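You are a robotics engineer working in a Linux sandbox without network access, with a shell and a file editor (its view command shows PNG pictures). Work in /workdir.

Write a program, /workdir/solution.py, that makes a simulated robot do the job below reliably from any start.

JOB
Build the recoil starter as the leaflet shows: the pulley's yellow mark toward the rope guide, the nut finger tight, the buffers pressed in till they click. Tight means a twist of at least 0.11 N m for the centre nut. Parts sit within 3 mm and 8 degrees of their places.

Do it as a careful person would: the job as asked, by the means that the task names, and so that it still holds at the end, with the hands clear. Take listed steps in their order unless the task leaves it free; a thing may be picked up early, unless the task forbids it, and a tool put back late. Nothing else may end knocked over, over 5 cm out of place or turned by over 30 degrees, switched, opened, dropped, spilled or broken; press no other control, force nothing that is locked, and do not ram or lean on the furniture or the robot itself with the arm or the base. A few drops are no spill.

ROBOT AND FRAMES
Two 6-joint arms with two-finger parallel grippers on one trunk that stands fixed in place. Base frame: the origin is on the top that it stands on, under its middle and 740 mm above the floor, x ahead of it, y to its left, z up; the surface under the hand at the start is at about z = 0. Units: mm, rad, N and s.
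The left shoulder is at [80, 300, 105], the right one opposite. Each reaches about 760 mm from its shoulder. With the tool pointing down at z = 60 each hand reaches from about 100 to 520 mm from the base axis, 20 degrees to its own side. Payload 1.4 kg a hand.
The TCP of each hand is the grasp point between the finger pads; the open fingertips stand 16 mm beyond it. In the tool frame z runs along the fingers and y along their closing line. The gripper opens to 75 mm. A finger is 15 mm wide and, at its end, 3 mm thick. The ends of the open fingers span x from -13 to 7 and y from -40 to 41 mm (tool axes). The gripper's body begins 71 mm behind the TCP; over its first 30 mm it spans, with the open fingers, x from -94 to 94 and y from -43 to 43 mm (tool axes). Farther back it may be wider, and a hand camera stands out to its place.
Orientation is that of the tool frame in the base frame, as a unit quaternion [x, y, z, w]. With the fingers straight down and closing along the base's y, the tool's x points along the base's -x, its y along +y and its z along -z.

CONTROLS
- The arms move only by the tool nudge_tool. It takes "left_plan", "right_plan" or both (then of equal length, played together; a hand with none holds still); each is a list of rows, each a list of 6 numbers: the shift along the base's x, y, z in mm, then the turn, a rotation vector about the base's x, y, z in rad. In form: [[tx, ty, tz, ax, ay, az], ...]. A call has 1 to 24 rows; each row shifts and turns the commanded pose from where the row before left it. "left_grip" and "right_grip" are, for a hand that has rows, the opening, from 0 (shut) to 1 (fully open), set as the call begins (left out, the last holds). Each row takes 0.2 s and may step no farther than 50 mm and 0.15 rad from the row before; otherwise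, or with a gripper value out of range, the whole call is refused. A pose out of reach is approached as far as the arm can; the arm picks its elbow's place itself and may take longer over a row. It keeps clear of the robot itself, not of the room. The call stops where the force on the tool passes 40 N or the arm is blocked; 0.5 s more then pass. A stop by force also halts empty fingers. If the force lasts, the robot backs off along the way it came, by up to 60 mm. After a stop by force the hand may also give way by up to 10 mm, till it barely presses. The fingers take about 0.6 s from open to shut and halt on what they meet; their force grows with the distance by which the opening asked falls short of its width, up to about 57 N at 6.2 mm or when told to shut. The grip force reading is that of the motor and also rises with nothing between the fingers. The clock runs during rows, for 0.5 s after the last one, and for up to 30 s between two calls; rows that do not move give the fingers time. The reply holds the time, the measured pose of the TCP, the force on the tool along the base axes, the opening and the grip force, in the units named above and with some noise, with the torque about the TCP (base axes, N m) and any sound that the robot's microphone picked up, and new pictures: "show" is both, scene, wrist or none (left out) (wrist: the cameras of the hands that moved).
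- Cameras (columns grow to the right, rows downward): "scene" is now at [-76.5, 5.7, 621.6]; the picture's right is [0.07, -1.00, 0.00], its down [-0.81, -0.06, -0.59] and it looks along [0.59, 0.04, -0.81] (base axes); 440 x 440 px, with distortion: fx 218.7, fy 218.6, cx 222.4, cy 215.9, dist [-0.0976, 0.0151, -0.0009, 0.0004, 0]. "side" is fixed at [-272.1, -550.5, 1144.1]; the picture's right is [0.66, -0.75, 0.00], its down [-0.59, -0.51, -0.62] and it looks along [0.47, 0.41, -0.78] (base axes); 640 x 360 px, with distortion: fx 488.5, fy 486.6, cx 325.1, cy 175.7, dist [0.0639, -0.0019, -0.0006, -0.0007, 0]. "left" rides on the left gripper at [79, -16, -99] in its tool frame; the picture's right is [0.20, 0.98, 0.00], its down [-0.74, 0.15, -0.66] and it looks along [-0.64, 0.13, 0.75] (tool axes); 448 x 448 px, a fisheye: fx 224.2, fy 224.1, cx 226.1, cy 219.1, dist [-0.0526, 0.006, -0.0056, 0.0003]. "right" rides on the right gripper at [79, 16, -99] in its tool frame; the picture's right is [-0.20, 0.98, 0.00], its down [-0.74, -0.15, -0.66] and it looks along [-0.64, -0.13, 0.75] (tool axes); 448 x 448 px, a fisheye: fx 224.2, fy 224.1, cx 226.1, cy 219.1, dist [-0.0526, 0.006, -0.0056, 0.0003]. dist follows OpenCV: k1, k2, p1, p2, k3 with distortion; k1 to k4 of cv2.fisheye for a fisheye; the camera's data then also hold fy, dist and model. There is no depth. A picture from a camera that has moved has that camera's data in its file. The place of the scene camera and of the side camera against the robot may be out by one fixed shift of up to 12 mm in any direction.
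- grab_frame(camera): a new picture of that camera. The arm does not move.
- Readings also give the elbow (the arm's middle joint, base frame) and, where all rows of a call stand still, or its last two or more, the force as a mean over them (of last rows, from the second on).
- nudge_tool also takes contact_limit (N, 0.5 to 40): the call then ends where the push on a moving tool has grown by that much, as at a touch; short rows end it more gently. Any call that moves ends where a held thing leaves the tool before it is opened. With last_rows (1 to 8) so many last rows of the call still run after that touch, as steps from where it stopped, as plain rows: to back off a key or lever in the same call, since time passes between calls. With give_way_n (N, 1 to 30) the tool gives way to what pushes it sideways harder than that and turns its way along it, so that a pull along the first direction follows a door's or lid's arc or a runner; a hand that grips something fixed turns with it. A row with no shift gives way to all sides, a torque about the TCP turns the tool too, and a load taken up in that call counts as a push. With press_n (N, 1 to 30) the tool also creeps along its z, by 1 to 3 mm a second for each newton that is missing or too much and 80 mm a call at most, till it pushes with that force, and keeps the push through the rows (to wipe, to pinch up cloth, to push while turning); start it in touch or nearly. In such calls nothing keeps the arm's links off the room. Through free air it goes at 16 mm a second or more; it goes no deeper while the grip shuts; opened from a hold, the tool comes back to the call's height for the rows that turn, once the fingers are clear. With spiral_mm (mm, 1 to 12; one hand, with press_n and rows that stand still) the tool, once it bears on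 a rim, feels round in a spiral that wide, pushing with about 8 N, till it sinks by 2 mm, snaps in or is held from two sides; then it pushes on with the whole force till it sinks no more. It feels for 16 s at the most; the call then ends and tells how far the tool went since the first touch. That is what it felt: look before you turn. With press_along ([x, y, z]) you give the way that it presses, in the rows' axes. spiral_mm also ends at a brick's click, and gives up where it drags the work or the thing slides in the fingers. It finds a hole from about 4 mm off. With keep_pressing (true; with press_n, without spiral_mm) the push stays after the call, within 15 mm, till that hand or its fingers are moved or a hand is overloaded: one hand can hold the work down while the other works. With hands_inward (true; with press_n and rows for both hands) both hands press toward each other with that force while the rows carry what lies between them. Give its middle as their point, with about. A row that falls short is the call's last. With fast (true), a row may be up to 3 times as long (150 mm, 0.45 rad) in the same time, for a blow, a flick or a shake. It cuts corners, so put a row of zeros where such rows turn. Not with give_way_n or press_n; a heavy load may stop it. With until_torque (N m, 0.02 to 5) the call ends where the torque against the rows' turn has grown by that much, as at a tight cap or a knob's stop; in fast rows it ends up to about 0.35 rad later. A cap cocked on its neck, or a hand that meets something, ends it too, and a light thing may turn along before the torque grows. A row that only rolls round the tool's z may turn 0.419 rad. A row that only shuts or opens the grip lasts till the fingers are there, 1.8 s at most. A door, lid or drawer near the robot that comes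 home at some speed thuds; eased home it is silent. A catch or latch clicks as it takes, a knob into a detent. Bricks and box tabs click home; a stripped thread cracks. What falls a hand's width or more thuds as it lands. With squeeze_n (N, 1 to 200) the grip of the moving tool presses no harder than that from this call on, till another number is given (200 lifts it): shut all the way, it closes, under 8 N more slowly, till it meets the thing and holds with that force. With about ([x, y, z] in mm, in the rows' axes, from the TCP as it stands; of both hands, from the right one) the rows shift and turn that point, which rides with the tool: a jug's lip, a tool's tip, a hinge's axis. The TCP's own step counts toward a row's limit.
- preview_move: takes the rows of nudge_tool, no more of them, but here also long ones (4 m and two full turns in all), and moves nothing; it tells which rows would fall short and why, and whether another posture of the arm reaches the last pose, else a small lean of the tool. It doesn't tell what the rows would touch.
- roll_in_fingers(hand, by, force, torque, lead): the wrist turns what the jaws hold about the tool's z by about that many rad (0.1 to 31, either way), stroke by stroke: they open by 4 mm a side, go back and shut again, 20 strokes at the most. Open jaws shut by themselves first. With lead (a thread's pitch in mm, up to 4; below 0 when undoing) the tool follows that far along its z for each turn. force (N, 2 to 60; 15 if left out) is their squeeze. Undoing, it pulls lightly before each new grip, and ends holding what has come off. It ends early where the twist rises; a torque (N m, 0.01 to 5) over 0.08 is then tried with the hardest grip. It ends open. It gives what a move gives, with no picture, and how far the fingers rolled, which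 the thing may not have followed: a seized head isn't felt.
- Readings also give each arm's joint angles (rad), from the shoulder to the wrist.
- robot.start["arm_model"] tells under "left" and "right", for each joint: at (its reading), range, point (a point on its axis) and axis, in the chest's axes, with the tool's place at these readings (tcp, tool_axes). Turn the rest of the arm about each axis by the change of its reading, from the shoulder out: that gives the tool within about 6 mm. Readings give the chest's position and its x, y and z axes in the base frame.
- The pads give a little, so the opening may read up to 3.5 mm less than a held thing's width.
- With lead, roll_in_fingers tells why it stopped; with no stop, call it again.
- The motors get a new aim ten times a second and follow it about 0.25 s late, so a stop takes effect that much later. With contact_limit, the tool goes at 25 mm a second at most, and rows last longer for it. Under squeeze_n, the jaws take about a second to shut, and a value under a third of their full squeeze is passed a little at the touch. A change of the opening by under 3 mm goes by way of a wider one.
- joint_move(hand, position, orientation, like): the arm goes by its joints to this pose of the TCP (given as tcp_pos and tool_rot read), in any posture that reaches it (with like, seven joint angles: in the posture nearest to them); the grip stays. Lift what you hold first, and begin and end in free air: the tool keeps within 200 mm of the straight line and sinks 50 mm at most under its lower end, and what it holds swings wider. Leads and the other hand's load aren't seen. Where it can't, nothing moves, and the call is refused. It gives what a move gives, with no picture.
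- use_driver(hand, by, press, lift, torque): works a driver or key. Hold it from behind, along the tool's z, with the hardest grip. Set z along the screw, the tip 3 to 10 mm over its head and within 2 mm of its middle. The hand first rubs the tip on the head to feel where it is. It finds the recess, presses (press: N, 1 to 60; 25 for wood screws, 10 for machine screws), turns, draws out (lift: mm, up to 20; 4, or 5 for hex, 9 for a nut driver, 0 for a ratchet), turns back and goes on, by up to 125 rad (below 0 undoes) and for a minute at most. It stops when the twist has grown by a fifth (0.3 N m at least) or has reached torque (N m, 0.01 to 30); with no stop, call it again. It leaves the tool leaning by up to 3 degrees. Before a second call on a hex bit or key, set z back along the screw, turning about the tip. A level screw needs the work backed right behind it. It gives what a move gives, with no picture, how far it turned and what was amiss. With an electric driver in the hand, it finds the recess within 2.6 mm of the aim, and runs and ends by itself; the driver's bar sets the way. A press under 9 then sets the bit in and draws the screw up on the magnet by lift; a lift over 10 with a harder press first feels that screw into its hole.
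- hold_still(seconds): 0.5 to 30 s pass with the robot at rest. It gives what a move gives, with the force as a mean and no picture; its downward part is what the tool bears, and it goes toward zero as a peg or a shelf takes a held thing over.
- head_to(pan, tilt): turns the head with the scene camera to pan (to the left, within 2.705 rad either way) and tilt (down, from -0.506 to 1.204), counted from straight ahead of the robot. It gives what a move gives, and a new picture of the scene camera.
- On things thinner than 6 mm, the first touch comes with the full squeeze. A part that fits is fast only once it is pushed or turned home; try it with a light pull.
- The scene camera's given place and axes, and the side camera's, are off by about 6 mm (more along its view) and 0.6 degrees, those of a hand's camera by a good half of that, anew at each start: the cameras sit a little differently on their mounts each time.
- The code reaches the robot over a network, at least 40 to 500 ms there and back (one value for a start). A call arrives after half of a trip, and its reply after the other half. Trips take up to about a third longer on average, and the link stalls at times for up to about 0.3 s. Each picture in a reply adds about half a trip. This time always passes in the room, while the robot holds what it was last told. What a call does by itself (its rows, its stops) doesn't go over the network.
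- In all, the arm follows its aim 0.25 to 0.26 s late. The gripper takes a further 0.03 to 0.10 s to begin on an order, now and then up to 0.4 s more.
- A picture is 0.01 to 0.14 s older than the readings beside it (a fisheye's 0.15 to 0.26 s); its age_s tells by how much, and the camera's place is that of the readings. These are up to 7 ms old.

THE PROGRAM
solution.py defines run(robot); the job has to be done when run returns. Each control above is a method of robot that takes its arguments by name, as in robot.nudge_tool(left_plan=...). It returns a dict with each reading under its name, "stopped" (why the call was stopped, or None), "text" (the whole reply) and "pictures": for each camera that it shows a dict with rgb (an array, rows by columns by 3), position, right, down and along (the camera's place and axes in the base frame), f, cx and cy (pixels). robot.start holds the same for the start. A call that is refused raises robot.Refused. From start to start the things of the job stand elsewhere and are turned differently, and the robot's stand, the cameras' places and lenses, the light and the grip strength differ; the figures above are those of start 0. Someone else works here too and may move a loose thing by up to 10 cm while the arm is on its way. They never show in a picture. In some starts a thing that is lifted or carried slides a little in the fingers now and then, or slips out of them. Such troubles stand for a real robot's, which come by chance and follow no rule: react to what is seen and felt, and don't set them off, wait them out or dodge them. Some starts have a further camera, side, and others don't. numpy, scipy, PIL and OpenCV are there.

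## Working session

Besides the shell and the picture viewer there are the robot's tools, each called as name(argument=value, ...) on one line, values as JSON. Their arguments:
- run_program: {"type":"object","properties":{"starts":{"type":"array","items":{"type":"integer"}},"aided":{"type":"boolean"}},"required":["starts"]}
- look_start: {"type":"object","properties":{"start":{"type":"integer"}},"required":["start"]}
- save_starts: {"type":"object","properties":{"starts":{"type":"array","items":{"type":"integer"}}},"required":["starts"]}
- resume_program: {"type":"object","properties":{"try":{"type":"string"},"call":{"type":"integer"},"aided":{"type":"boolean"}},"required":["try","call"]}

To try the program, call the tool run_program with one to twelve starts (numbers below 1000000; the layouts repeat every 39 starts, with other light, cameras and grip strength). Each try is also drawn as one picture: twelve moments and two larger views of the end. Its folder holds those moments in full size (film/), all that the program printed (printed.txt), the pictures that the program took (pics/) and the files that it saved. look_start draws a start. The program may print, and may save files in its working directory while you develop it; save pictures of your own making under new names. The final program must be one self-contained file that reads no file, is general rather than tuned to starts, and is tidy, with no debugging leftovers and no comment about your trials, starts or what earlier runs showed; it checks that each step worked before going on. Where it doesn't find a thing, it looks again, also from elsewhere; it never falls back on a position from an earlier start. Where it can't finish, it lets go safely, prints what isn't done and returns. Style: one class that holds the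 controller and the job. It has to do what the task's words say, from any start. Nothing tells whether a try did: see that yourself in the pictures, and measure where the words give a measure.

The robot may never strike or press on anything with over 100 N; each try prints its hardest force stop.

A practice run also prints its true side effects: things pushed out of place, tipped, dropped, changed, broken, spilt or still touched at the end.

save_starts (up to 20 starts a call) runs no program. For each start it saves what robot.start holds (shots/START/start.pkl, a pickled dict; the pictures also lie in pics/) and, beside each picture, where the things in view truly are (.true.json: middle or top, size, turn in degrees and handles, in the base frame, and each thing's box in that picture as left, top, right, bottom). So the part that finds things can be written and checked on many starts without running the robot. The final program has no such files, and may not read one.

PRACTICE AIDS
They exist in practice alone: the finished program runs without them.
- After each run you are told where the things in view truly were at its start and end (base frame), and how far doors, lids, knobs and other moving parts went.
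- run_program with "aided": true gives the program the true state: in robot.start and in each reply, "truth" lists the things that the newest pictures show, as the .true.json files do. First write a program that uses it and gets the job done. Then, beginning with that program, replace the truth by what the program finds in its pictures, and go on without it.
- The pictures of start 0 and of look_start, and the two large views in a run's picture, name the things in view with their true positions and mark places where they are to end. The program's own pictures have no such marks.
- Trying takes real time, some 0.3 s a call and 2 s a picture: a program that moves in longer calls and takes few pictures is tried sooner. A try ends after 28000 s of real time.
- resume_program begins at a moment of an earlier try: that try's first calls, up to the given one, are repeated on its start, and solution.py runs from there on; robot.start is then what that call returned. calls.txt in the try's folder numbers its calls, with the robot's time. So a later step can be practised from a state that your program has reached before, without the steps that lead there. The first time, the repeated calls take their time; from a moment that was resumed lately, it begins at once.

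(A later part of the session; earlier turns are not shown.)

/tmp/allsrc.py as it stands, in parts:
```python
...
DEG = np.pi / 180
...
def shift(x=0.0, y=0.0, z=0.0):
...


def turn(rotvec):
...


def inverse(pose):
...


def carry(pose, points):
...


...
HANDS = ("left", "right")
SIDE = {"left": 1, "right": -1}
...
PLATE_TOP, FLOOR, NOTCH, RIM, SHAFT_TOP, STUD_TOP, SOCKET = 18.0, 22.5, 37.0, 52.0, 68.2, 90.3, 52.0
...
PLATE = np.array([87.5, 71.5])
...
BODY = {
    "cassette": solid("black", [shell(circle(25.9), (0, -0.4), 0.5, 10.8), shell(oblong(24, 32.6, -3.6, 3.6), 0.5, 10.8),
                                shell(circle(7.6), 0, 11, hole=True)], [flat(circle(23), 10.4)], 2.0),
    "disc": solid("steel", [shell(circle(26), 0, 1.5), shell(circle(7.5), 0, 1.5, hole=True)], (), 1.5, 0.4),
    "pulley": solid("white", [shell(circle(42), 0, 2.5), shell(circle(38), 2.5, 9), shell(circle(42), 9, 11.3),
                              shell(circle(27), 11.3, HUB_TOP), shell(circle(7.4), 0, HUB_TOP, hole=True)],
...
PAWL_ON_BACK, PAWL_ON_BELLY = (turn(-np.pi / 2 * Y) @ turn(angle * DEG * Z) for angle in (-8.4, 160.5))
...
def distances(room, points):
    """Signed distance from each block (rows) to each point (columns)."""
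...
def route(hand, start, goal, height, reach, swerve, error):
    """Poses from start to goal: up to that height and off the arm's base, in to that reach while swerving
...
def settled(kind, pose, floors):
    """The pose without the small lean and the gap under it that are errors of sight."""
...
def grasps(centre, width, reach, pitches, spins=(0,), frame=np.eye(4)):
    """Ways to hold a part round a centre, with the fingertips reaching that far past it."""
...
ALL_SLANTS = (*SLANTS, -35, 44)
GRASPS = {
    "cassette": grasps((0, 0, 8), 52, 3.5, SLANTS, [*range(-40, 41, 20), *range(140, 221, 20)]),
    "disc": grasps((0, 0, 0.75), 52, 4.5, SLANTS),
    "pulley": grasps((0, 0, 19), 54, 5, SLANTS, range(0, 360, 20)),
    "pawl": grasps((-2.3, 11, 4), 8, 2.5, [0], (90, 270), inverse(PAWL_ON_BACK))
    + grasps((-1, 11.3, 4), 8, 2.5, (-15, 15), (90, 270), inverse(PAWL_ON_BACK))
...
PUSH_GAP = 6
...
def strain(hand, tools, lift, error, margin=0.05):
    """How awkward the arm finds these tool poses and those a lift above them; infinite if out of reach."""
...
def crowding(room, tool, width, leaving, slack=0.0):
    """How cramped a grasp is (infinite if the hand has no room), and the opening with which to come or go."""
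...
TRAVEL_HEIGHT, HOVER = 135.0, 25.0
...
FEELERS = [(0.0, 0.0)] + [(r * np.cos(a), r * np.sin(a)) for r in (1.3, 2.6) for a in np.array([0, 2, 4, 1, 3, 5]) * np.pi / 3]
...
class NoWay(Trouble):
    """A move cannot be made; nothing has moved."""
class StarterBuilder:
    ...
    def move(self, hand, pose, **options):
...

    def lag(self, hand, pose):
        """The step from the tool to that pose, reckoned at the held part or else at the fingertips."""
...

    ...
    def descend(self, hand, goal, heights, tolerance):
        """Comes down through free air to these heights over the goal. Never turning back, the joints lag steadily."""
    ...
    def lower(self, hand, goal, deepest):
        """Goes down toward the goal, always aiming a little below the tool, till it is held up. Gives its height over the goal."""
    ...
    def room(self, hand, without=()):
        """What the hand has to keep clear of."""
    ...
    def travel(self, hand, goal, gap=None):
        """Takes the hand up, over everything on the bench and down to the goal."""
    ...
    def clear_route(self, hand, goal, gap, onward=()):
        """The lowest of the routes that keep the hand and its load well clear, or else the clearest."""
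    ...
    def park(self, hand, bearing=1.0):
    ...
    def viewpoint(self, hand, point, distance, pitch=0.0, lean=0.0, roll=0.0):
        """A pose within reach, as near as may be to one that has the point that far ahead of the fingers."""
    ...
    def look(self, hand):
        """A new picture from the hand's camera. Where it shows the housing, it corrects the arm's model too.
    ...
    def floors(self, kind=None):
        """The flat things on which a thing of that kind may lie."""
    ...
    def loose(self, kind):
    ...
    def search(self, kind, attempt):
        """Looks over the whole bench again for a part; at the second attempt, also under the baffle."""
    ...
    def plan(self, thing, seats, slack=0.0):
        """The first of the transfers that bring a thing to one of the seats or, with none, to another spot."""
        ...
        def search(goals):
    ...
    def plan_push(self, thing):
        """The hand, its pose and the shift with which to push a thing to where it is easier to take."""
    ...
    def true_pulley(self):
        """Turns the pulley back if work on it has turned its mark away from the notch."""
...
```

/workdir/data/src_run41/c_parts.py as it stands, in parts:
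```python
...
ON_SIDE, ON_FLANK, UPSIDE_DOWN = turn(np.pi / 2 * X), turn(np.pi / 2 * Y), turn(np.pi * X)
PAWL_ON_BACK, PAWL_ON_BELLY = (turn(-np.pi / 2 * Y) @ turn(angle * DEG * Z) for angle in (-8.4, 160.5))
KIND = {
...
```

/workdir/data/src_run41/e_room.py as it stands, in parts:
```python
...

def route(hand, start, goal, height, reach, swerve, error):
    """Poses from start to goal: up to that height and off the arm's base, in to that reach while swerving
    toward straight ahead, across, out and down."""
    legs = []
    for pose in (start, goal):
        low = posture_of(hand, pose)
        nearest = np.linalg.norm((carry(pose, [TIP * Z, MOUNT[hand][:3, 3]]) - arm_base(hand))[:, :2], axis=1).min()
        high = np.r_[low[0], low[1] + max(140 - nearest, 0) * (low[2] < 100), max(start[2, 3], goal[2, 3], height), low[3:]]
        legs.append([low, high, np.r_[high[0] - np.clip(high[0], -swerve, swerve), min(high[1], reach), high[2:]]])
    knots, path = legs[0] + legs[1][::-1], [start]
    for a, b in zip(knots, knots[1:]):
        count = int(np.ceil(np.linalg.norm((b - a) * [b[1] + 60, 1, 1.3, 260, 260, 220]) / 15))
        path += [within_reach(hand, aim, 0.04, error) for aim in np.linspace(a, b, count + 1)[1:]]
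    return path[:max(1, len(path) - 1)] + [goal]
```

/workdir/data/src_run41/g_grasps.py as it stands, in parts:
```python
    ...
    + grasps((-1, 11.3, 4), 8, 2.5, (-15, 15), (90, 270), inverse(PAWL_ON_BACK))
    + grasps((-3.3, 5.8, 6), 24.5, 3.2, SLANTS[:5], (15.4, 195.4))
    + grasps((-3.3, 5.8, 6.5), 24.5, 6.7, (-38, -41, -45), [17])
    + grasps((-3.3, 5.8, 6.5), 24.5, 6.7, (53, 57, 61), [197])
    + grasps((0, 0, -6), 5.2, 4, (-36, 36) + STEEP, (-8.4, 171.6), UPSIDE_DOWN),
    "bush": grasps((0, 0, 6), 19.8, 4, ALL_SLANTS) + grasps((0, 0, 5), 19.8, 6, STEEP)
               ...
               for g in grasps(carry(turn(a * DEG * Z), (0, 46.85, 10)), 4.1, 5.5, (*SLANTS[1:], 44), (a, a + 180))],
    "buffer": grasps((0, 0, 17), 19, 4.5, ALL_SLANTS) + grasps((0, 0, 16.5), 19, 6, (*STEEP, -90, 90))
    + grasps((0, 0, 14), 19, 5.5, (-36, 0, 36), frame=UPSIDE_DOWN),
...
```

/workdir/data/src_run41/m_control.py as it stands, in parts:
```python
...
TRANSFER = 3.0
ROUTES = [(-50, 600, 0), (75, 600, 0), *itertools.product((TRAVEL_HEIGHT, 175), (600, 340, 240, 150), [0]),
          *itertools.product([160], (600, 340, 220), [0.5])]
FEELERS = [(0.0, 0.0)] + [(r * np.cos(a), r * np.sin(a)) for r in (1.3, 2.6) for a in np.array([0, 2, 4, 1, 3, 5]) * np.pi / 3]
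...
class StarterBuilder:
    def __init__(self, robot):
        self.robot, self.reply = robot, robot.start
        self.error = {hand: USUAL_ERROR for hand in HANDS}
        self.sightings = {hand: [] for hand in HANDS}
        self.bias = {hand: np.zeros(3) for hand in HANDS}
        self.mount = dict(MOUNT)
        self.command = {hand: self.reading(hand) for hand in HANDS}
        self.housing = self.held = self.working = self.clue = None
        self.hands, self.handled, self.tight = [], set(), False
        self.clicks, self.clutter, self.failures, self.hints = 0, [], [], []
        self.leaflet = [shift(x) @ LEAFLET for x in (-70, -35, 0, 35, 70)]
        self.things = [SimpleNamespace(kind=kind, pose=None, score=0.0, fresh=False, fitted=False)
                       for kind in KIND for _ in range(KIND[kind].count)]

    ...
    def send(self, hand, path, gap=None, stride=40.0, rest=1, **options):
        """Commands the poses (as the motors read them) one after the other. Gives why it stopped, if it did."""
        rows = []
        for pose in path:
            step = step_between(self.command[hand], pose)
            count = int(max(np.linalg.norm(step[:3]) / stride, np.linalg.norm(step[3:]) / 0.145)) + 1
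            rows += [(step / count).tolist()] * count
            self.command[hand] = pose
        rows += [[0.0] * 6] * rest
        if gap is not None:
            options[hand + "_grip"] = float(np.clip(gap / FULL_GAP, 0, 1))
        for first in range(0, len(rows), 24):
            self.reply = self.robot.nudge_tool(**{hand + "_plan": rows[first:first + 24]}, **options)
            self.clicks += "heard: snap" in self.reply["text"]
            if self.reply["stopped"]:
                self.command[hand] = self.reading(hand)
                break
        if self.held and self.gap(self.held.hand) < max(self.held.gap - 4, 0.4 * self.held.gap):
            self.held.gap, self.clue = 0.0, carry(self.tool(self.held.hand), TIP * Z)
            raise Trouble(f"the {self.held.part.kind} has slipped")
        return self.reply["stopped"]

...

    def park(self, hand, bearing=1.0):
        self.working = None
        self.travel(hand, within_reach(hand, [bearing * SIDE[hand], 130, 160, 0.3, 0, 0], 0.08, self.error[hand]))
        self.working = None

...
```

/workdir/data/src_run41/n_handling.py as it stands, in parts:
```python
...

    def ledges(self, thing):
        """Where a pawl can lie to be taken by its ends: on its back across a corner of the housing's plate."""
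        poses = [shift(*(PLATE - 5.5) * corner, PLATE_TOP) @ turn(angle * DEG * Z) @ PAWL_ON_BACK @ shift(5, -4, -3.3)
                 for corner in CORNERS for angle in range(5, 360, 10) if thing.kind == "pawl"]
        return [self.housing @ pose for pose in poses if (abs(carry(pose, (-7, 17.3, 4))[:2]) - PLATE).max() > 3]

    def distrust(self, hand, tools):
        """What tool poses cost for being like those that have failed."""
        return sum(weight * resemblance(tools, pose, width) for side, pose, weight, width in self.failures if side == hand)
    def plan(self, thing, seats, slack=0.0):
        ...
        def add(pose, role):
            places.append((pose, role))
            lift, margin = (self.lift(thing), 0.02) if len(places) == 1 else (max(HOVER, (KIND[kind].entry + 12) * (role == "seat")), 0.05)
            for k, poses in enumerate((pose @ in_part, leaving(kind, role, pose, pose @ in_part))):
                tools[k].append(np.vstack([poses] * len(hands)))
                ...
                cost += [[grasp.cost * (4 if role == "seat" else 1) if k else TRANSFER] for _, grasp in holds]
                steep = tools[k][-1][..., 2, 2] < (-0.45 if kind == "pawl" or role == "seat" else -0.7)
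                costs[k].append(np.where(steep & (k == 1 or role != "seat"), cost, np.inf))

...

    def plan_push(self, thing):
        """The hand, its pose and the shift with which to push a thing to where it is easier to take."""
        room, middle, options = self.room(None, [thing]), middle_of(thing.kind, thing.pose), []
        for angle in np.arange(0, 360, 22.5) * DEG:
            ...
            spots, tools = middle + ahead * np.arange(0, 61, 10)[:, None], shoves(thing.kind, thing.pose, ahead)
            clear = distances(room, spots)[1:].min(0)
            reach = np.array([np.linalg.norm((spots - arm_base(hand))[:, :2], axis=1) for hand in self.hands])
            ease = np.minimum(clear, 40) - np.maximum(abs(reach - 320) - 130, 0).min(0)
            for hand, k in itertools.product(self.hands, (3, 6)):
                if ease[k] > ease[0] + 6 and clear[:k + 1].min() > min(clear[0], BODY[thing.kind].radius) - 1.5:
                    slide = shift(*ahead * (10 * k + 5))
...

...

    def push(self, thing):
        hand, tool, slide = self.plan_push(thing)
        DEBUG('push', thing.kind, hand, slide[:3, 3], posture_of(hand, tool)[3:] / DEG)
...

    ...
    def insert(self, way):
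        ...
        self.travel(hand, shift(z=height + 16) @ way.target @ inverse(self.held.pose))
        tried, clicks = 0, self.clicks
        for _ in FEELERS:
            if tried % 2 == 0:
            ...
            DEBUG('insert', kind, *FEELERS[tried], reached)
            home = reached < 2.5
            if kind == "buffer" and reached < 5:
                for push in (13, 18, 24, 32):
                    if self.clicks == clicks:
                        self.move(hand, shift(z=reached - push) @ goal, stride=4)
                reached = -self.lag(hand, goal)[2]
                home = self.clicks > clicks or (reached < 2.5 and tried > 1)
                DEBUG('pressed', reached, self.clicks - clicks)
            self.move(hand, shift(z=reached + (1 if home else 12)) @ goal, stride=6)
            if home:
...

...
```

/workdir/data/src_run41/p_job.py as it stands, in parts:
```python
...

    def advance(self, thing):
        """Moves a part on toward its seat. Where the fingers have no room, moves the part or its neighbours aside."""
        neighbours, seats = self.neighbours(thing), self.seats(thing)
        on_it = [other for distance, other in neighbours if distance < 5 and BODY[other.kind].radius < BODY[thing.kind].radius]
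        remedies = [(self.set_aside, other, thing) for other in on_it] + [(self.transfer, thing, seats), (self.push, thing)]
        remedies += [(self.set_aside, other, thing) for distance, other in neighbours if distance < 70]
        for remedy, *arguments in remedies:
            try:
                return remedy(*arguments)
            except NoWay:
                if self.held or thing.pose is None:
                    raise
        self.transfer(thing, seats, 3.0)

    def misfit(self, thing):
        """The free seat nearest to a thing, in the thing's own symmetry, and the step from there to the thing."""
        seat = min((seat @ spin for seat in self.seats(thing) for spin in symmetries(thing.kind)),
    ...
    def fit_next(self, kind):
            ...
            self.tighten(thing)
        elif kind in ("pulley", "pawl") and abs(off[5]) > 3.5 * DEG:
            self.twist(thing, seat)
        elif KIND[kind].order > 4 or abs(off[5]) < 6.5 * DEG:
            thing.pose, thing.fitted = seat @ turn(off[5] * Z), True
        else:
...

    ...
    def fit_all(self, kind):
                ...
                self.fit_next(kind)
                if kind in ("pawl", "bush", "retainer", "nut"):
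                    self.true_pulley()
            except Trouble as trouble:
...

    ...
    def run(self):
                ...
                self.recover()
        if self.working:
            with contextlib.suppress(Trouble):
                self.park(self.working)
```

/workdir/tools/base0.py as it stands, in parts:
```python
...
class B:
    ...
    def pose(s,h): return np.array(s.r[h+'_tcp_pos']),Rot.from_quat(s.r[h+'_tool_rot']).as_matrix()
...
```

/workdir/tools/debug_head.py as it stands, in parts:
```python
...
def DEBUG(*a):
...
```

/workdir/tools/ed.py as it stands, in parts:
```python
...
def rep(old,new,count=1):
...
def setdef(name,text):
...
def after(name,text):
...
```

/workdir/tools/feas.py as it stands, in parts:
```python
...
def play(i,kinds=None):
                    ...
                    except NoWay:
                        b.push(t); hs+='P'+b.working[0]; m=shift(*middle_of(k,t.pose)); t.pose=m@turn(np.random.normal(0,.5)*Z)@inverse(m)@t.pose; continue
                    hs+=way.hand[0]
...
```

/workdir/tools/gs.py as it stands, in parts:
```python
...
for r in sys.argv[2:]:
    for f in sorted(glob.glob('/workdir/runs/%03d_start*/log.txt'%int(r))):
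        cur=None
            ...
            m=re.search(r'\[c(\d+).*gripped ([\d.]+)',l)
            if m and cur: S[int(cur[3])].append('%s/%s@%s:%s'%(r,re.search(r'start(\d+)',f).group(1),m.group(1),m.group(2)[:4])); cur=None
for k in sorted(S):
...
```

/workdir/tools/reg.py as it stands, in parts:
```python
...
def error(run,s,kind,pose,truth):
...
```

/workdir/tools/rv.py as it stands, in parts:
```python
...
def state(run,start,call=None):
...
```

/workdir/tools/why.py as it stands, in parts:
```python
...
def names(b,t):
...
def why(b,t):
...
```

```bash
cd /workdir && cat > tools/ins.py <<'E'
"""insertion statistics: ./py tools/ins.py kind RUN..."""
import sys,glob,re
kind=sys.argv[1]
for r in sys.argv[2:]:
    for f in sorted(glob.glob('/workdir/runs/%03d_start*/log.txt'%int(r))):
        out=[]
        for l in open(f):
            m=re.search(r"\[c(\d+).*plan (\w+) [\d.]+ \[\(.*?\), \('(\w)', (\d+), '(\w)', (\d+), (\[.*?\])",l)
            if m:
                if len(out)>2: print(*out)
                out=['%s/%s@%s %s seat%s g%s %s'%(r,re.search(r'start(\d+)',f).group(1),m.group(1),m.group(3),m.group(4),m.group(6),m.group(7).replace(' ',''))] if m.group(2)==kind and m.group(5)=='s' else []
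            m=re.search(r'in hand ([\d.]+)',l)
            if m and out: out.append('h'+m.group(1)[1:])
            m=re.search(r'insert \w+ (\S+) (\S+) (\S+)',l)
            if m and out: out.append('%.1f'%float(m.group(3))+('(%.1f,%.1f)'%(float(m.group(1)),float(m.group(2))) if float(m.group(3))<2.5 else ''))
        if len(out)>2: print(*out)
E
./py tools/ins.py pawl 40 41; ./py tools/ins.py guide 40 41
```

```text
40/0@343 r seat1 g17 [9,40,-103] h.59 -0.2(0.0,0.0)
40/0@452 l seat1 g21 [51,-40,-27] h.53 8.0 8.0 h.46 7.8 -0.1(-0.7,-1.1)
40/1@622 r seat1 g17 [-17,38,-64] h.69 -0.1(0.0,0.0)
40/1@777 r seat1 g16 [-23,-31,51] h.61 -0.6(0.0,0.0)
40/12@409 r seat1 g17 [11,40,-107] h.61 9.3 9.2 h.67 1.4(-0.7,1.1)
40/12@577 l seat1 g21 [53,-37,-24] h.49 6.2 -0.0(1.3,0.0)
40/13@354 r seat1 g16 [12,36,-110] h.64 -0.0(0.0,0.0)
40/13@435 l seat1 g19 [45,-31,-27] h.49 6.1 7.6 h.58 7.2 6.5 h.51 7.6 -0.2(-1.3,0.0)
40/16@338 r seat2 g17 [1,-41,91] h.66 -0.1(0.0,0.0)
40/21@341 r seat1 g17 [3,41,-95] h.75 0.3(0.0,0.0)
40/21@422 l seat1 g19 [47,-29,-24] h.42 6.5 -0.3(1.3,0.0)
40/24@382 r seat1 g18 [1,45,-92] h.62 -0.1(0.0,0.0)
40/27@338 r seat1 g17 [15,39,-113] h.64 7.8 -0.2(1.3,0.0)
40/27@433 l seat1 g21 [43,-48,-38] h.52 0.5(0.0,0.0)
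40/3@603 l seat2 g17 [-17,-38,63] h.68 -0.2(0.0,0.0)
40/3@679 l seat1 g16 [-24,30,-48] h.64 -0.1(0.0,0.0)
40/31@423 r seat1 g17 [12,40,-108] h.63 8.9 9.1 h.62 8.9 0.8(-0.7,-1.1)
40/31@550 l seat1 g20 [52,-29,-21] h.49 -0.3(0.0,0.0)
40/7@347 r seat1 g17 [-17,38,-64] h.72 -0.7(0.0,0.0)
40/7@437 l seat1 g19 [51,-15,-12] h.60 6.2 7.1 h.57 0.1(-0.7,1.1)
41/11@339 l seat2 g17 [14,-39,111] h.58 0.0(0.0,0.0)
41/11@446 r seat1 g21 [40,51,43] h.31 -0.4(0.0,0.0)
41/12@691 r seat1 g17 [12,40,-108] h.76 1.3(0.0,0.0)
41/12@803 l seat1 g21 [50,-42,-29] h.55 6.1 6.5 h.43 7.3 7.4 h.43 7.1 7.3 h.40 7.3 -0.6(2.6,0.0)
41/14@452 r seat1 g17 [-3,41,-86] h.69 7.7 7.9 h.57 0.8(-0.7,1.1)
41/14@553 l seat1 g19 [50,-22,-17] h.42 0.2(0.0,0.0)
41/15@457 r seat1 g19 [33,44,47] h.22 0.4(0.0,0.0)
41/15@549 l seat1 g17 [12,-40,108] h.76 0.2(0.0,0.0)
41/17@355 r seat1 g17 [5,41,-98] h.71 -0.2(0.0,0.0)
41/17@439 l seat1 g19 [50,-21,-17] h.38 -0.2(0.0,0.0)
41/26@374 r seat1 g17 [-3,41,-86] h.63 8.3 8.0 h.62 1.0(-0.7,1.1)
41/26@512 l seat1 g19 [49,-22,-18] h.46 7.7 7.7 h.55 7.1 7.0 h.45 7.1 -0.5(-1.3,0.0)
41/3@470 l seat2 g18 [-21,-41,60] h.56 0.0(0.0,0.0)
41/3@550 l seat1 g16 [-25,30,-47] h.71 0.1(0.0,0.0)
41/5@427 r seat1 g17 [-2,41,-88] h.75 -0.5(0.0,0.0)
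41/5@601 l seat1 g19 [50,-19,-15] h.52 6.3 7.2 h.44 7.1 -1.0(-0.7,-1.1)
41/6@364 r seat1 g18 [-11,44,-74] h.62 7.4 -0.3(1.3,0.0)
41/8@353 r seat1 g17 [11,40,-107] h.65 8.0 9.0 h.61 8.8 1.4(-0.7,-1.1)
41/8@462 l seat1 g19 [43,-34,-31] h.51 7.5 7.5 h.56 7.7 7.8 h.59 7.4 7.3 h.57 7.4 7.3 h.61 7.5 -0.2(-1.3,-2.2)
41/9@366 r seat1 g17 [-17,38,-63] h.55 0.3(0.0,0.0)
41/9@449 r seat1 g16 [-25,-30,47] h.65 0.3(0.0,0.0)
40/1@1264 r seat1 g3 [7,10,56] h.30 16.8 16.9 h.29 16.7 17.0 h.29 -0.9(0.7,1.1)
41/11@887 l seat1 g2 [0,0,-45] h.46 -1.7(0.0,0.0)
41/12@1182 l seat1 g2 [0,0,-29] h.37 -1.5(0.0,0.0)
41/14@907 l seat1 g4 [20,-13,-31] h.47 17.1 16.6 h.45 7.6 h.44 4.1 4.5 h.48 5.5 2.9 h.48 5.5 3.2 h.47 4.9 4.9 h.49 5.1 -1.0(-1.3,-2.2)
41/15@864 l seat1 g2 [0,0,-45] h.38 -0.9(0.0,0.0)
41/17@790 l seat1 g2 [0,0,-24] h.47 -1.0(0.0,0.0)
41/26@927 l seat1 g3 [10,-6,-32] h.42 -1.1(0.0,0.0)
41/3@931 l seat1 g2 [0,0,70] h.36 16.5 16.2 h.36 -1.7(-0.7,1.1)
41/5@964 l seat1 g3 [11,-6,-28] h.32 16.6 16.7 h.34 17.0 16.9 h.37 -1.1(0.7,1.1)
41/8@910 l seat1 g2 [0,0,-34] h.47 17.0 16.9 h.47 17.0 -1.2(-0.7,-1.1)
41/9@741 r seat1 g2 [0,0,48] h.43 -1.5(0.0,0.0)
```

```bash
cd /workdir && grep -A1 '^# 329 \|^# 374 ' runs/041_start34/raw.txt | cut -c1-250; grep -B1 -h 'stopped in' runs/041_start6/raw.txt | cut -c1-250; cat tools/ed.py | head -40; cat sm | head -5
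```

```text
# 329 nudge_tool {'right_plan': ([0.0, 0.0, 0.0, 0.0, 0.0, 0.0], 3), 'right_grip': 0.26666666666666666}
time_s: 598.2
--
# 374 nudge_tool {'right_plan': ([0.0, 0.0, 0.0, 0.0, 0.0, 0.0], 3), 'right_grip': 0.26666666666666666}
time_s: 690.4
stops so far: 1, the hardest at 40 N
stopped in row 1 (right hand): the force on the tool passed its limit at 40 N (the readings are from after the stop); the commanded pose is now the measured one
import re,glob
def rep(old,new,count=1):
    hits=[f for f in sorted(glob.glob('/workdir/src/*.py')) if old in open(f).read()]
    assert len(hits)==1,(hits,old[:80])
    s=open(hits[0]).read(); assert count==0 or s.count(old)==count,(s.count(old),old[:80]); open(hits[0],'w').write(s.replace(old,new))
def span(name):
    for f in sorted(glob.glob('/workdir/src/*.py')):
        s=open(f).read(); m=re.search(r'^( *)def '+name+r'\(',s,re.M)
        if m:
            e=re.compile(r'^ {0,%d}[^ \n]'%len(m.group(1)),re.M).search(s,m.end())
            return f,s,m.start(),e.start() if e else len(s),len(m.group(1))
    raise KeyError(name)
def setdef(name,text):
    f,s,a,b,ind=span(name); text=text.strip('\n')
    open(f,'w').write(s[:a]+(text+('\n\n' if ind else '\n\n\n') if text else '')+s[b:])
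def after(name,text):
    f,s,a,b,ind=span(name); open(f,'w').write(s[:b]+text.strip('\n')+('\n\n' if ind else '\n\n\n')+s[b:])
if __name__=='__main__':
    import sys
    for n in sys.argv[1:]:
        f,s,a,b,_=span(n); print(s[a:b].rstrip()+'\n')
#!/usr/bin/env python3
# ./sm RUN [starts] : one-line story of each try
import sys,glob,re
for d in sorted(glob.glob('/workdir/runs/%03d_start*'%int(sys.argv[1])),key=lambda d:int(d.split('start')[-1])):
    s=d.split('start')[-1]
```

```bash
cd /workdir && grep -B24 -h 'stopped in' runs/041_start6/raw.txt | grep '^#' | cut -c1-250; ./rw 41 6 right 449 456 | cut -c1-220; ./rw 41 6 right 492 498 | cut -c1-220; grep -h 'hardest' runs/0[34]*/raw.txt | grep -o 'at [0-9]* N' | sort | uniq -c | sort -k3n | tail -8
```

```text
449 {'plan': ([-0.21,0.01,-1.89,0.0,0.0,0.0],2)} tcp_pos: [50.9,-140.7,16.4] wrist_force: [0.0,-0.9,5.7] torque: [-0.07,-0.04,-0.04] finger_gap: 17.2 grip_force: 0.9 right joints allow a turn about the tool's z of: [0.52
450 {'plan': ([-0.37,-0.07,-1.69,0.0,0.0,0.0],2)} tcp_pos: [50.8,-140.5,16.2] wrist_force: [-0.6,-1.4,6.0] torque: [-0.09,-0.1,-0.06] finger_gap: 17.2 grip_force: 0.1 right joints allow a turn about the tool's z of: [0.3
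451 {'plan': ([-0.29,-0.25,-1.51,0.0,0.0,0.0],2)} tcp_pos: [51.2,-140.3,16.1] wrist_force: [-1.2,-1.0,8.8] torque: [-0.04,-0.09,-0.05] finger_gap: 17.2 grip_force: 0.5 right joints allow a turn about the tool's z of: [0.
452 {'plan': ([-0.57,-0.38,-1.39,0.0,0.0,0.0],2)} tcp_pos: [51.2,-140.2,15.8] wrist_force: [-1.4,-2.0,9.0] torque: [-0.05,-0.15,0.0] finger_gap: 17.2 grip_force: 0.8 right joints allow a turn about the tool's z of: [0.17
453 {'plan': ([0.0,0.0,0.0,0.0,0.0,0.0],3),'squeeze_n': 35,'grip': 0.0} tcp_pos: [51.6,-139.6,16.1] wrist_force: [0.1,0.2,0.2] mean force: [-1.16,-2.27,9.38] torque: [-0.02,0.01,-0.02] finger_gap: 0.1 grip_force: 0.1 rig
454 {'plan': ([0.0,0.0,0.0,0.0,0.0,0.0],3),'grip': 0.22933333333333333} tcp_pos: [51.2,-138.4,16.1] wrist_force: [-0.2,-0.2,0.9] mean force: [-0.35,0.0,0.61] torque: [-0.02,-0.03,0.02] finger_gap: 17.1 grip_force: 0.2 ri
455 {'plan': ([-0.4,1.41,25.04,0.0,0.0,0.0],4)} tcp_pos: [52.1,-138.3,40.1] wrist_force: [-1.0,0.4,-0.4] torque: [0.01,-0.02,0.01] finger_gap: 17.1 grip_force: 0.0 right joints allow a turn about the tool's z of: [0.524,
456 {'plan': ([0.0,0.0,0.0,0.0,0.0,0.0],3),'grip': 0.32} tcp_pos: [51.4,-138.4,40.3] wrist_force: [0.5,0.3,0.0] mean force: [0.7,-0.2,-0.39] torque: [0.02,0.03,-0.03] finger_gap: 24.2 grip_force: 0.1 right joints allow a
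492 {'plan': ([-0.67,-0.77,-1.41,0.0,0.0,0.0],2)} tcp_pos: [62.5,-129.6,14.2] wrist_force: [0.1,-0.9,3.0] torque: [-0.07,0.0,-0.06] finger_gap: 16.9 grip_force: 0.1 right joints allow a turn about the tool's z of: [0.873
493 {'plan': ([-0.61,-0.92,-1.33,0.0,0.0,0.0],2)} tcp_pos: [62.2,-129.9,14.1] wrist_force: [-0.3,0.4,3.8] torque: [-0.05,-0.02,0.02] finger_gap: 16.9 grip_force: 0.1 right joints allow a turn about the tool's z of: [0.87
494 {'plan': ([-0.41,-0.8,-1.31,0.0,0.0,0.0],2)} tcp_pos: [62.1,-130.1,14.1] wrist_force: [-0.5,0.8,2.9] torque: [-0.07,-0.03,0.01] finger_gap: 17.1 grip_force: 0.0 right joints allow a turn about the tool's z of: [0.873
495 {'plan': ([0.0,0.0,0.0,0.0,0.0,0.0],3),'squeeze_n': 35,'grip': 0.0} tcp_pos: [62.9,-131.1,14.0] wrist_force: [0.2,0.2,3.8] mean force: [-0.71,-0.03,3.85] torque: [0.01,0.03,-0.04] finger_gap: 0.1 grip_force: 6.1 righ
496 {'plan': ([0.0,0.0,0.0,0.0,0.0,0.0],3),'grip': 0.22933333333333333} tcp_pos: [63.9,-134.4,14.2] wrist_force: [-2.3,-1.6,5.6] mean force: [-1.26,-1.47,4.88] torque: [-0.01,0.01,-0.01] finger_gap: 16.8 grip_force: 0.0 
497 {'plan': ([1.59,-4.0,25.05,-0.02,-0.01,-0.0],4)} tcp_pos: [63.4,-136.9,32.1] wrist_force: [-0.7,0.2,0.6] torque: [0.0,0.03,-0.01] finger_gap: 16.8 grip_force: 0.0 right joints allow a turn about the tool's z of: [0.8
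498 {'plan': ([0.0,0.0,0.0,0.0,0.0,0.0],3),'grip': 0.32} tcp_pos: [62.7,-136.8,32.6] wrist_force: [0.8,0.4,0.4] mean force: [-0.18,0.33,-0.06] torque: [0.0,0.0,0.01] finger_gap: 23.9 grip_force: 0.0 right joints allow a 
     61 at 40 N
```

```bash
cd /workdir && awk '/^#/{h=$0} /stopped in/{print h; print $0}' runs/041_start6/raw.txt | cut -c1-220; n=$(awk '/^#/{h=$2} /stopped in/{print h}' runs/041_start6/raw.txt); ./rw 41 6 right $((n-3)) $((n+2)) | cut -c1-250;  W=170 ./lg 41 6 $((n-14)) | grep -v '] pulley\|CK\|] housing\|cand' | head -8
```

```text
# 453 nudge_tool {'right_plan': ([0.0, 0.0, 0.0, 0.0, 0.0, 0.0], 3), 'squeeze_n': 35, 'right_grip': 0.0}
stopped in row 1 (right hand): the force on the tool passed its limit at 40 N (the readings are from after the stop); the commanded pose is now the measured one
450 {'plan': ([-0.37,-0.07,-1.69,0.0,0.0,0.0],2)} tcp_pos: [50.8,-140.5,16.2] wrist_force: [-0.6,-1.4,6.0] torque: [-0.09,-0.1,-0.06] finger_gap: 17.2 grip_force: 0.1 right joints allow a turn about the tool's z of: [0.349,-1.047]
451 {'plan': ([-0.29,-0.25,-1.51,0.0,0.0,0.0],2)} tcp_pos: [51.2,-140.3,16.1] wrist_force: [-1.2,-1.0,8.8] torque: [-0.04,-0.09,-0.05] finger_gap: 17.2 grip_force: 0.5 right joints allow a turn about the tool's z of: [0.349,-1.047]
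452 {'plan': ([-0.57,-0.38,-1.39,0.0,0.0,0.0],2)} tcp_pos: [51.2,-140.2,15.8] wrist_force: [-1.4,-2.0,9.0] torque: [-0.05,-0.15,0.0] finger_gap: 17.2 grip_force: 0.8 right joints allow a turn about the tool's z of: [0.175,-1.047]
453 {'plan': ([0.0,0.0,0.0,0.0,0.0,0.0],3),'squeeze_n': 35,'grip': 0.0} tcp_pos: [51.6,-139.6,16.1] wrist_force: [0.1,0.2,0.2] mean force: [-1.16,-2.27,9.38] torque: [-0.02,0.01,-0.02] finger_gap: 0.1 grip_force: 0.1 right joints allow a turn about t
454 {'plan': ([0.0,0.0,0.0,0.0,0.0,0.0],3),'grip': 0.22933333333333333} tcp_pos: [51.2,-138.4,16.1] wrist_force: [-0.2,-0.2,0.9] mean force: [-0.35,0.0,0.61] torque: [-0.02,-0.03,0.02] finger_gap: 17.1 grip_force: 0.2 right joints allow a turn about 
455 {'plan': ([-0.4,1.41,25.04,0.0,0.0,0.0],4)} tcp_pos: [52.1,-138.3,40.1] wrist_force: [-1.0,0.4,-0.4] torque: [0.01,-0.02,0.01] finger_gap: 17.1 grip_force: 0.0 right joints allow a turn about the tool's z of: [0.524,-1.047] stops so far: 1,the ha
[c440] plan pawl 16.50 [('r',0,'b',24,[2,-36,-86],17.2),('r',20,'l',24,[8,35,76],17.2),('r',20,'l',2,[-14,5,-19],20),('r',37,'l',2,[-8,12,-56],20),('l',37,'l',19,[-6,-37,
[c445] hover 0.58 91 [0.6 0.42 0.01 0.05 0.03 0.56]
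[c453] gripped 0.10 0.10 [ 1.87 -0.31 0.62 0.21 0.74 0.55]
[c455] TROUBLE the fingers have missed the pawl
[c462] no travel right [ 75.08 -161.41 52.89] the arm would meet the robot
[c462] no travel right [ 68.84 -147.52 86.64] there is no clear way
[c467] located pawl 0.70 [ 76.69 -132.29 4.91] tilt 89.99 [([81,-132,4],109,90),([297,-126,58],-88,0)]
[c467] misfit pawl [-210.99 -32.7 -53.27 51.29 85.24 74.93]
```

```bash
cd /workdir && cat > /tmp/e.py <<'E'
from ed import *
# parking, routes
rep("def park(self, hand, bearing=1.0):","def park(self, hand, bearing=0.75):")
rep("[bearing * SIDE[hand], 130, 160, 0.3, 0, 0]","[bearing * SIDE[hand], 185, 160, 0.3, 0, 0]")
rep('''ROUTES = [(-50, 600, 0), (75, 600, 0), *itertools.product((TRAVEL_HEIGHT, 175), (600, 340, 240, 150), [0]),
          *itertools.product([160], (600, 340, 220), [0.5])]''',
'''ROUTES = [(-50, 140, 600, 0), (75, 140, 600, 0), *itertools.product((TRAVEL_HEIGHT, 175), [140], (600, 340, 240, 150), [0]),
          *itertools.product([160], [140], (600, 340, 220), [0.5]), *itertools.product((75, 150), [0], (600, 170), (0, 0.7))]''')
rep('''def route(hand, start, goal, height, reach, swerve, error):
    """Poses from start to goal: up to that height and off the arm's base, in to that reach while swerving
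    toward straight ahead, across, out and down."""''','''def route(hand, start, goal, height, berth, reach, swerve, error):
    """Poses from start to goal: up to that height and to that berth from the arm's base, in to that reach while
    swerving toward straight ahead, across, out and down."""''')
rep("max(140 - nearest, 0)","max(berth - nearest, 0)")
# pushing
rep('''    def plan_push(self, thing):
        """The hand, its pose and the shift with which to push a thing to where it is easier to take."""''','''    def plan_push(self, thing, gain):
        """The hand, its pose and the shift with which to push a thing to where it has so much more room."""''')
rep('''            clear = distances(room, spots)[1:].min(0)
''','''            clear, headroom = (distances(room, spots + up * Z)[1:].min(0) for up in (0, 100))
''')
rep("ease = np.minimum(clear, 40) - np","ease = np.minimum(clear, 40) + 0.6 * np.minimum(headroom, 110) - np")
rep("ease[k] > ease[0] + 6 and","ease[k] > ease[0] + gain and")
rep('''    def push(self, thing):
        hand, tool, slide = self.plan_push(thing)''','''    def push(self, thing, gain):
        hand, tool, slide = self.plan_push(thing, gain)''')
setdef('advance','''
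    def advance(self, thing):
        """Moves a part on toward its seat. Where the fingers have no room, moves the part or its neighbours aside."""
        neighbours, seats = self.neighbours(thing), self.seats(thing)
        on_it = [other for distance, other in neighbours if distance < 5 and BODY[other.kind].radius < BODY[thing.kind].radius]
        remedies = [(self.set_aside, other, thing) for other in on_it] + [(self.transfer, thing, seats), (self.push, thing, 8)]
        remedies += [(self.set_aside, other, thing) for distance, other in neighbours if distance < 70]
        remedies += [(self.transfer, thing, seats, 3.0), (self.push, thing, -10)]
        for remedy, *arguments in remedies:
            try:
                return remedy(*arguments)
            except NoWay:
                if self.held or thing.pose is None:
                    raise
        raise NoWay(f"there is no way to take the {thing.kind}")
''')
# pawl on its belly
rep("for angle in (-8.4, 160.5))","for angle in (-8.4, 153))")
rep('''    + grasps((-3.3, 5.8, 6), 24.5, 3.2''','''    + grasps((-3, 10.7, 4), 8, 2.5, (-12, 12), (90, 270), inverse(PAWL_ON_BELLY))
    + grasps((-3.3, 5.8, 6), 24.5, 3.2''')
setdef('ledges','''
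    def ledges(self, thing):
        """Where a pawl can lie to be taken by its ends: across a corner of the housing's plate, its tip in the air."""
        lying = PAWL_ON_BELLY @ shift(-3.5, -6, -3.3) if thing.pose[2, 0] < -0.5 else PAWL_ON_BACK @ shift(5, -4, -3.3)
        poses = [shift(*(PLATE - 5.5) * corner, PLATE_TOP) @ turn(angle * DEG * Z) @ lying
                 for corner in CORNERS for angle in range(5, 360, 10) if thing.kind == "pawl"]
        return [self.housing @ pose for pose in poses if (abs(carry(pose, (-7, 17.3, 4))[:2]) - PLATE).max() > 3]
''')
rep('''                steep = tools[k][-1]''','''                cost += [[12 * (kind == "pawl" and grasp.width < 6 and not k and pose[2, 2] > -0.7)] for _, grasp in holds]
                steep = tools[k][-1]''')
# buffers
rep('"buffer": grasps((0, 0, 17), 19, 4.5, ALL_SLANTS)','"buffer": grasps((0, 0, 18), 19, 3.8, ALL_SLANTS)')
rep('''            self.clicks += "heard: snap" in self.reply["text"]''','''            self.clicked |= "heard: snap" in self.reply["text"]''')
rep('''        self.hands, self.handled, self.tight = [], set(), False
        self.clicks, self.clutter, self.failures, self.hints = 0, [], [], []''','''        self.hands, self.handled, self.tight, self.clicked = [], set(), False, False
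        self.clutter, self.failures, self.hints, self.doubts = [], [], [], []''')
rep("        tried, clicks = 0, self.clicks\n","        tried, self.clicked = 0, False\n")
rep('''            home = reached < 2.5
            if kind == "buffer" and reached < 5:
                for push in (13, 18, 24, 32):
                    if self.clicks == clicks:
                        self.move(hand, shift(z=reached - push) @ goal, stride=4)
                reached = -self.lag(hand, goal)[2]
                home = self.clicks > clicks or (reached < 2.5 and tried > 1)
                DEBUG('pressed', reached, self.clicks - clicks)
''','''            if kind == "buffer" and reached < 5:
                reached = self.bear_down(hand, goal, (13, 19))
            home = reached < 2.5 or self.clicked
''')
after('insert','''
    def bear_down(self, hand, goal, pushes):
        """Aims the tool ever farther below where it is held up, till there is a click. Gives its height over the goal."""
        height = -self.lag(hand, goal)[2]
        for push in pushes:
            if not self.clicked:
                self.move(hand, shift(z=height - push) @ goal, stride=4)
        DEBUG('pressed', -self.lag(hand, goal)[2], int(self.clicked), self.reply[hand + '_wrist_force'])
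        return -self.lag(hand, goal)[2]

    def press(self, buffer, seat):
        """Presses a buffer that stands in its socket home with the fingertips."""
        way = self.plan(buffer, [seat])
        on_top = shift(z=6.5) @ buffer.pose @ way.grasp
        self.travel(way.hand, shift(z=HOVER) @ on_top, PUSH_GAP)
        on_top = self.look(way.hand).drift @ on_top
        for goal in (shift(*beside) @ on_top for beside in FEELERS[::4] if not self.clicked):
            self.descend(way.hand, goal, (12, 6), 1.2)
            self.lower(way.hand, goal, -5)
            self.move(way.hand, shift(z=self.bear_down(way.hand, goal, (13, 18, 24, 31, 39)) + 15) @ goal, stride=10)
        if not self.clicked:
            self.doubts.append("a buffer was pressed in, but no click was heard")
        self.clicked = True
''')
rep('''        elif kind in ("pulley", "pawl") and abs(off[5]) > 3.5 * DEG:''','''        elif kind == "buffer" and not self.clicked:
            self.press(thing, seat)
        elif kind in ("pulley", "pawl") and abs(off[5]) > 3.5 * DEG:''')
rep("thing.pose, thing.fitted = seat @ turn(off[5] * Z), True","thing.pose, thing.fitted, self.clicked = seat @ turn(off[5] * Z), True, False")
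rep('''                if kind in ("pawl", "bush", "retainer", "nut"):
                    self.true_pulley()''','''                self.true_pulley()''')
rep('''        if self.working:
            with contextlib.suppress(Trouble):
                self.park(self.working)
''','''        for doubt in self.doubts:
            print(f"In doubt: {doubt}.")
        if self.working:
            with contextlib.suppress(Trouble):
                self.park(self.working)
''')
E
./py /tmp/e.py && sed -i 's/b.push(t);/b.push(t,8);/' tools/feas.py && cat > /tmp/a.py <<'E'
from why import *
for s,c in ((6,522),(34,340)):
    b=state(41,s,c+5); b.clicked=False
    t=sorted(b.loose('pawl'),key=lambda t:t.pose[0,3])[0]
    for f in (lambda:b.plan(t,b.seats(t)),lambda:print([np.round(x[:3,3]) if not isinstance(x,str) else x for x in b.plan_push(t,8)])):
        t0=time.time()
        try: f()
        except Trouble as e: print(e)
        print(time.time()-t0)
b=state(41,12,746)
print(len(b.clear_route('right',b.viewpoint('right',np.array([22,-135,5.]),52,.1,0,-.9),75)))
E
./py /tmp/a.py | cut -c1-250
```

```text
plan pawl inf []
there is no way to take the pawl
2.8786439895629883
there is no way to push the pawl
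0.07070112228393555
plan pawl inf []
there is no way to take the pawl
0.48798203468322754
['right', array([ 72., -41.,  19.]), array([ 25., -60.,   0.])]
0.7215795516967773
12
```

```bash
cd /workdir && cat > /tmp/a.py <<'E'
from why import *
b=state(41,6,527); b.clicked=False
t=sorted(b.loose('pawl'),key=lambda t:t.pose[0,3])[0]
t.pose=settled('pawl',t.pose,b.floors()); why(b,t)
L=b.ledges(t); print(len(L)); seat=b.seats(t)[0]; room=b.room(None,[t]); N=names(b,t)
for j,g in enumerate(GRASPS['pawl']):
    if g.width>20 and j>19:
        for h in HANDS:
            s=strain(h,seat@g.pose,25,b.error[h]); c=crowding(room,seat@g.pose,g.width,1)[0]
            ok=[p for p in L if np.isfinite(strain(h,p@g.pose,25,b.error[h])) and (p@g.pose)[2,2]<-.45]
            print(j,h,'seat %.1f %.1f'%(s,c),'down %.2f'%(L[0]@g.pose)[2,2],len(ok),sum(np.isfinite(crowding(room,p@g.pose,g.width,0)[0]) for p in ok))
E
./py /tmp/a.py | cut -c1-250
```

```text
pawl [  95. -144.    4.] y [ 0.57 -0.58 -0.58] z [-0.67 -0.74  0.08] low 0.0
   left 9:0.1/1.7@bench0 32:0.2/-13.0@housing2
   right 9:0.1/1.7@bench0 7:0.1/0.5@bench0 8:0.1/0.2@bench0 29:0.3/-17.6@bench0
80
20 left seat inf 0.7 down 0.61 0 0
20 right seat 0.9 0.7 down 0.61 0 0
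21 left seat inf 0.7 down 0.65 0 0
21 right seat 1.4 0.7 down 0.65 0 0
22 left seat inf 0.8 down 0.70 0 0
22 right seat 2.1 0.8 down 0.70 0 0
23 left seat 0.2 0.4 down 0.79 0 0
23 right seat inf 0.4 down 0.79 0 0
24 left seat 0.3 0.5 down 0.83 0 0
24 right seat inf 0.5 down 0.83 0 0
25 left seat 0.3 0.1 down 0.86 0 0
25 right seat inf 0.1 down 0.86 0 0
```

```bash
cd /workdir && cat > /tmp/e.py <<'E'
from ed import *
rep('''    + grasps((-3.3, 5.8, 6.5), 24.5, 6.7, (-38, -41, -45), [17])
    + grasps((-3.3, 5.8, 6.5), 24.5, 6.7, (53, 57, 61), [197])
''','''    + grasps((-3.3, 5.8, 6.5), 24.5, 6.7, (-38, -41, -45, 53, 57, 61), (17, 197))
''')
E
./py /tmp/e.py; cat >> /tmp/a.py <<'E'
t0=time.time(); b.plan(t,b.seats(t)); print(time.time()-t0)
E
./py /tmp/a.py | cut -c1-250 | grep -v 'down 0'
```

```text
pawl [  95. -144.    4.] y [ 0.57 -0.58 -0.58] z [-0.67 -0.74  0.08] low 0.0
   left 9:0.1/1.7@bench0 38:0.2/-13.0@housing2
   right 9:0.1/1.7@bench0 7:0.1/0.5@bench0 8:0.1/0.2@bench0 35:0.3/-17.6@bench0 28:0.3/-29.3@Rbase2 27:0.4/-37.7@Rbase2
80
23 left seat inf 0.5 down -0.79 14 10
23 right seat 0.2 0.5 down -0.79 42 10
24 left seat inf 0.6 down -0.83 13 10
24 right seat 0.3 0.6 down -0.83 43 15
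25 left seat inf 0.1 down -0.86 14 10
25 right seat 0.3 0.1 down -0.86 46 20
26 left seat inf 0.7 down -0.61 32 12
26 right seat 0.1 0.7 down -0.61 37 0
27 left seat inf 0.8 down -0.65 32 13
27 right seat 0.2 0.8 down -0.65 37 1
28 left seat inf inf down -0.70 32 15
28 right seat 0.2 inf down -0.70 38 10
plan pawl 11.1 [('r', 0, 'b', 9, [-6, -2, -105], 20), ('r', 13, 'l', 9, [9, -8, -43], 20), ('r', 13, 'l', 27, [18, 47, 53], 36.5), ('r', 1, 's', 27, [-7, 41, -80], 36.5)]
1.1216719150543213
```

```bash
cd /workdir && nproc && time ./feas 2>&1 | cut -c1-200
```

```text
2
Still running in the background as job /tmp/bash_jobs.1000/d2efd41c0334 (pid 11927).
```

```bash
cd /workdir && (W=150 ./lg 41 14 215 | grep 'located\|plan \|gripped\|TROUBLE\|hover\|in hand\|insert' | head -14; echo; W=150 ./lg 41 15 260 | grep 'located\|plan \|gripped\|TROUBLE\|hover\|in hand\|insert' | head -8;  echo; W=150 ./lg 41 15 605 | grep 'located\|plan \|gripped\|TROUBLE\|hover\|in hand\|insert' | head -7; echo; W=150 ./lg 41 17 1030 | grep 'located\|plan \|gripped\|TROUBLE\|hover\|in hand\|insert' | head -8; echo; W=150 ./lg 41 26 425 | grep 'located\|plan \|gripped\|TROUBLE\|hover\|in hand\|insert\|push' | head -8; echo; W=150 ./lg 41 3 100 | grep 'located\|plan \|gripped\|TROUBLE\|hover\|in hand\|insert\|push' | head -6)
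```

```text
[c216] located disc 0.70 [233.06 74.17 18.62] tilt 0.30 [([229,78,19],-59,0)]
[c220] plan disc 3.30 [('r',0,'b',2,[0,0,52],64),('r',1,'s',2,[0,0,104],64)]
[c225] hover 0.64 140 [0.2 0.73 0.13 0.02 0.02 0.3 ]
[c229] gripped 54.90 32.10 [ 1.42 1.16 -0.3 -0.32 0.2 -0.01]
[c231] TROUBLE the fingers have missed the disc
[c246] located disc 0.75 [233.9 74.43 18.33] tilt 0.09 [([230,78,19],-59,0)]
[c250] plan disc 3.40 [('r',0,'b',2,[0,0,-42],64),('r',1,'s',2,[0,0,104],64)]
[c255] hover 0.74 140 [ 0.13 -0.05 0.18 0. 0.02 -0.08]
[c261] gripped 49.80 33.30 [0.92 0.23 0.41 0.18 0.3 0.4 ]
[c266] in hand 0.39 124 [-2.42 -0.3 -1.27 -0.31 -1.42 -0.05] gap 49.80
[c280] insert disc 0.00 0.00 26.36
[c283] in hand 0.44 122 [ 0.04 -0.03 -0.4 -0.15 -0.12 -0.08] gap 49.80
[c293] insert disc 0.00 0.00 -0.14
[c304] located disc 0.81 [345.04 -63.98 33.72] tilt 0.28 [([340,-60,34],73,0)]

[c324] located bush 0.59 [167.65 -3.87 6.05] tilt 0.70 [([182,-9,5],32,0)]
[c327] plan bush 3.30 [('l',0,'b',2,[0,0,-67],31.8),('l',22,'b',2,[0,0,74],31.8)]
[c331] hover 0.56 126 [-0.08 -0.6 0.1 -0.04 0.05 -0.06]
[c335] gripped 19.00 31.30 [-0.05 0.15 -0.59 0.1 0.17 0.07]
[c356] located pulley 0.61 [399.35 321.71 11.08] tilt 0.17 [([416,314,13],-68,0)]
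[c358] plan pulley 3.20 [('l',0,'b',50,[0,0,82],66),('l',1,'s',50,[0,0,92],66)]
[c363] hover 0.56 288 [-0.05 0.81 -0.13 -0.17 -0.12 0.09]
[c367] gripped 52.20 32.00 [ 0.65 -0.1 -0.09 0.3 0.24 -0.19]

[c608] located bush 0.48 [282.13 471.27 5.02] tilt 1.51 [([300,464,5],-63,0)]
[c611] plan bush 3.30 [('l',0,'b',2,[0,0,-87],31.8),('l',1,'s',2,[0,0,-39],31.8)]
[c616] hover 0.55 129 [ 0.65 -0.78 0.13 -0.09 -0.06 -0.2 ]
[c620] gripped 19.20 32.00 [ 0.65 -0.42 -0.11 0.5 0.03 0.18]
[c621] TROUBLE the bush has slipped
[c632] located bush 0.50 [280.81 469.5 5.62] tilt 0.77 [([299,462,5],-74,0)]
[c635] plan bush 3.30 [('l',0,'b',2,[0,0,78],31.8),('l',1,'s',2,[0,0,-39],31.8)]

[c1036] located buffer 0.67 [84.41 63. 10.11] tilt 0.27 [([238,42,56],101,0),([238,-62,56],-147,0),([342,-62,56],117,0),([91,63,11],-46,0)]
[c1039] plan buffer 3.30 [('l',0,'b',2,[0,0,38],31),('l',1,'s',2,[0,0,96],31)]
[c1043] hover 0.75 84 [-1.35 1.21 -0.05 -0.03 0. 0.03]
[c1047] gripped 17.70 33.00 [ 0.8 0.85 0.18 -0.42 0.49 -0.28]
[c1050] TROUBLE the buffer has slipped
[c1061] located buffer 0.70 [89.81 88.34 10.23] tilt 0.27 [([238,42,56],101,0),([238,-62,56],-147,0),([342,-62,56],117,0),([98,88,11],-40,0)]
[c1064] plan buffer 3.20 [('l',0,'b',2,[0,0,44],31),('l',1,'s',2,[0,0,-85],31)]
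[c1069] hover 0.80 84 [-0.12 0.35 -0.03 -0. 0.02 0.05]

[c433] located pawl 0.60 [ 163.17 -283.63 3.37] tilt 90.42 [([345,-77,58],-89,0),([152,-281,4],-68,90)]
[c440] plan pawl inf []
[c444] push pawl right [24.87 60.05 0. ] [-18.41 7.95 67.45]
[c469] located pawl 0.69 [ 212.78 -181.61 4.07] tilt 90.40 [([345,-77,58],-89,0),([200,-179,4],61,90)]
[c475] plan pawl 11.70 [('l',0,'b',3,[11,-11,-45],20),('l',37,'l',3,[15,3,12],13),('l',37,'l',19,[-13,-36,83],36.5),('l',1,'s',19,[48,-25,-20],36.5)]
[c481] hover 0.58 88 [ 0.67 -0.88 -0.01 0.1 0.02 -1.85]
[c485] gripped 8.00 37.10 [-0.5 0.22 -0.88 -0.04 -0.35 0.17]
[c491] in hand 0.58 70 [ 1.48 0.46 -1.83 0.01 12.37 -2.26] gap 8.00

[c107] located cassette 0.66 [310.31 648.45 6.31] tilt 0.47 [([291,648,6],-3,0)]
[c109] plan cassette 3.40 [('l',0,'b',8,[0,0,-72],64),('l',1,'s',8,[0,0,-110],64)]
[c113] hover 0.00 175 [-0.03 -0.25 0. 0. -0. 0.02]
[c113] TROUBLE the cassette is no longer in its place
[c131] located cassette 0.66 [401.47 610.58 6.3 ] tilt 0.48 [([382,611,6],-6,0)]
[c133] plan cassette 3.50 [('l',0,'b',38,[0,0,107],64),('l',1,'s',38,[0,0,55],64)]
```

```bash
cd /workdir; sort -n /tmp/f0 /tmp/f1 | cut -c1-200
```

```text
0 34s buffer:Prr 78
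1 28s pawl:Prrr 78
2 24s guide:ll 79
3 219s pawl:Plll bush:ll buffer:ll 574
4 20s 75
5 18s 75
6 39s buffer:ll 79
7 139s bush:Prr 456
8 18s 77
9 19s 76
10 25s 70
11 38s pawl:llllll **bush[497, -37]::there is no way to push the bush** 88
12 42s pawl:Prrr 102
13 17s buffer:rr 82
14 28s 77
15 33s pawl:llllll 93
16 19s pawl:Prrr 72
17 13s 77
18 24s 75
19 22s guide:ll 77
20 20s 72
21 25s 71
22 21s 73
24 65s pawl:PrPrrrr **buffer[554, -261]::there is no way to push the buffer** 264
26 40s pawl:Plrr 189
28 32s 68
30 22s nut:rr 80
32 21s 76
```

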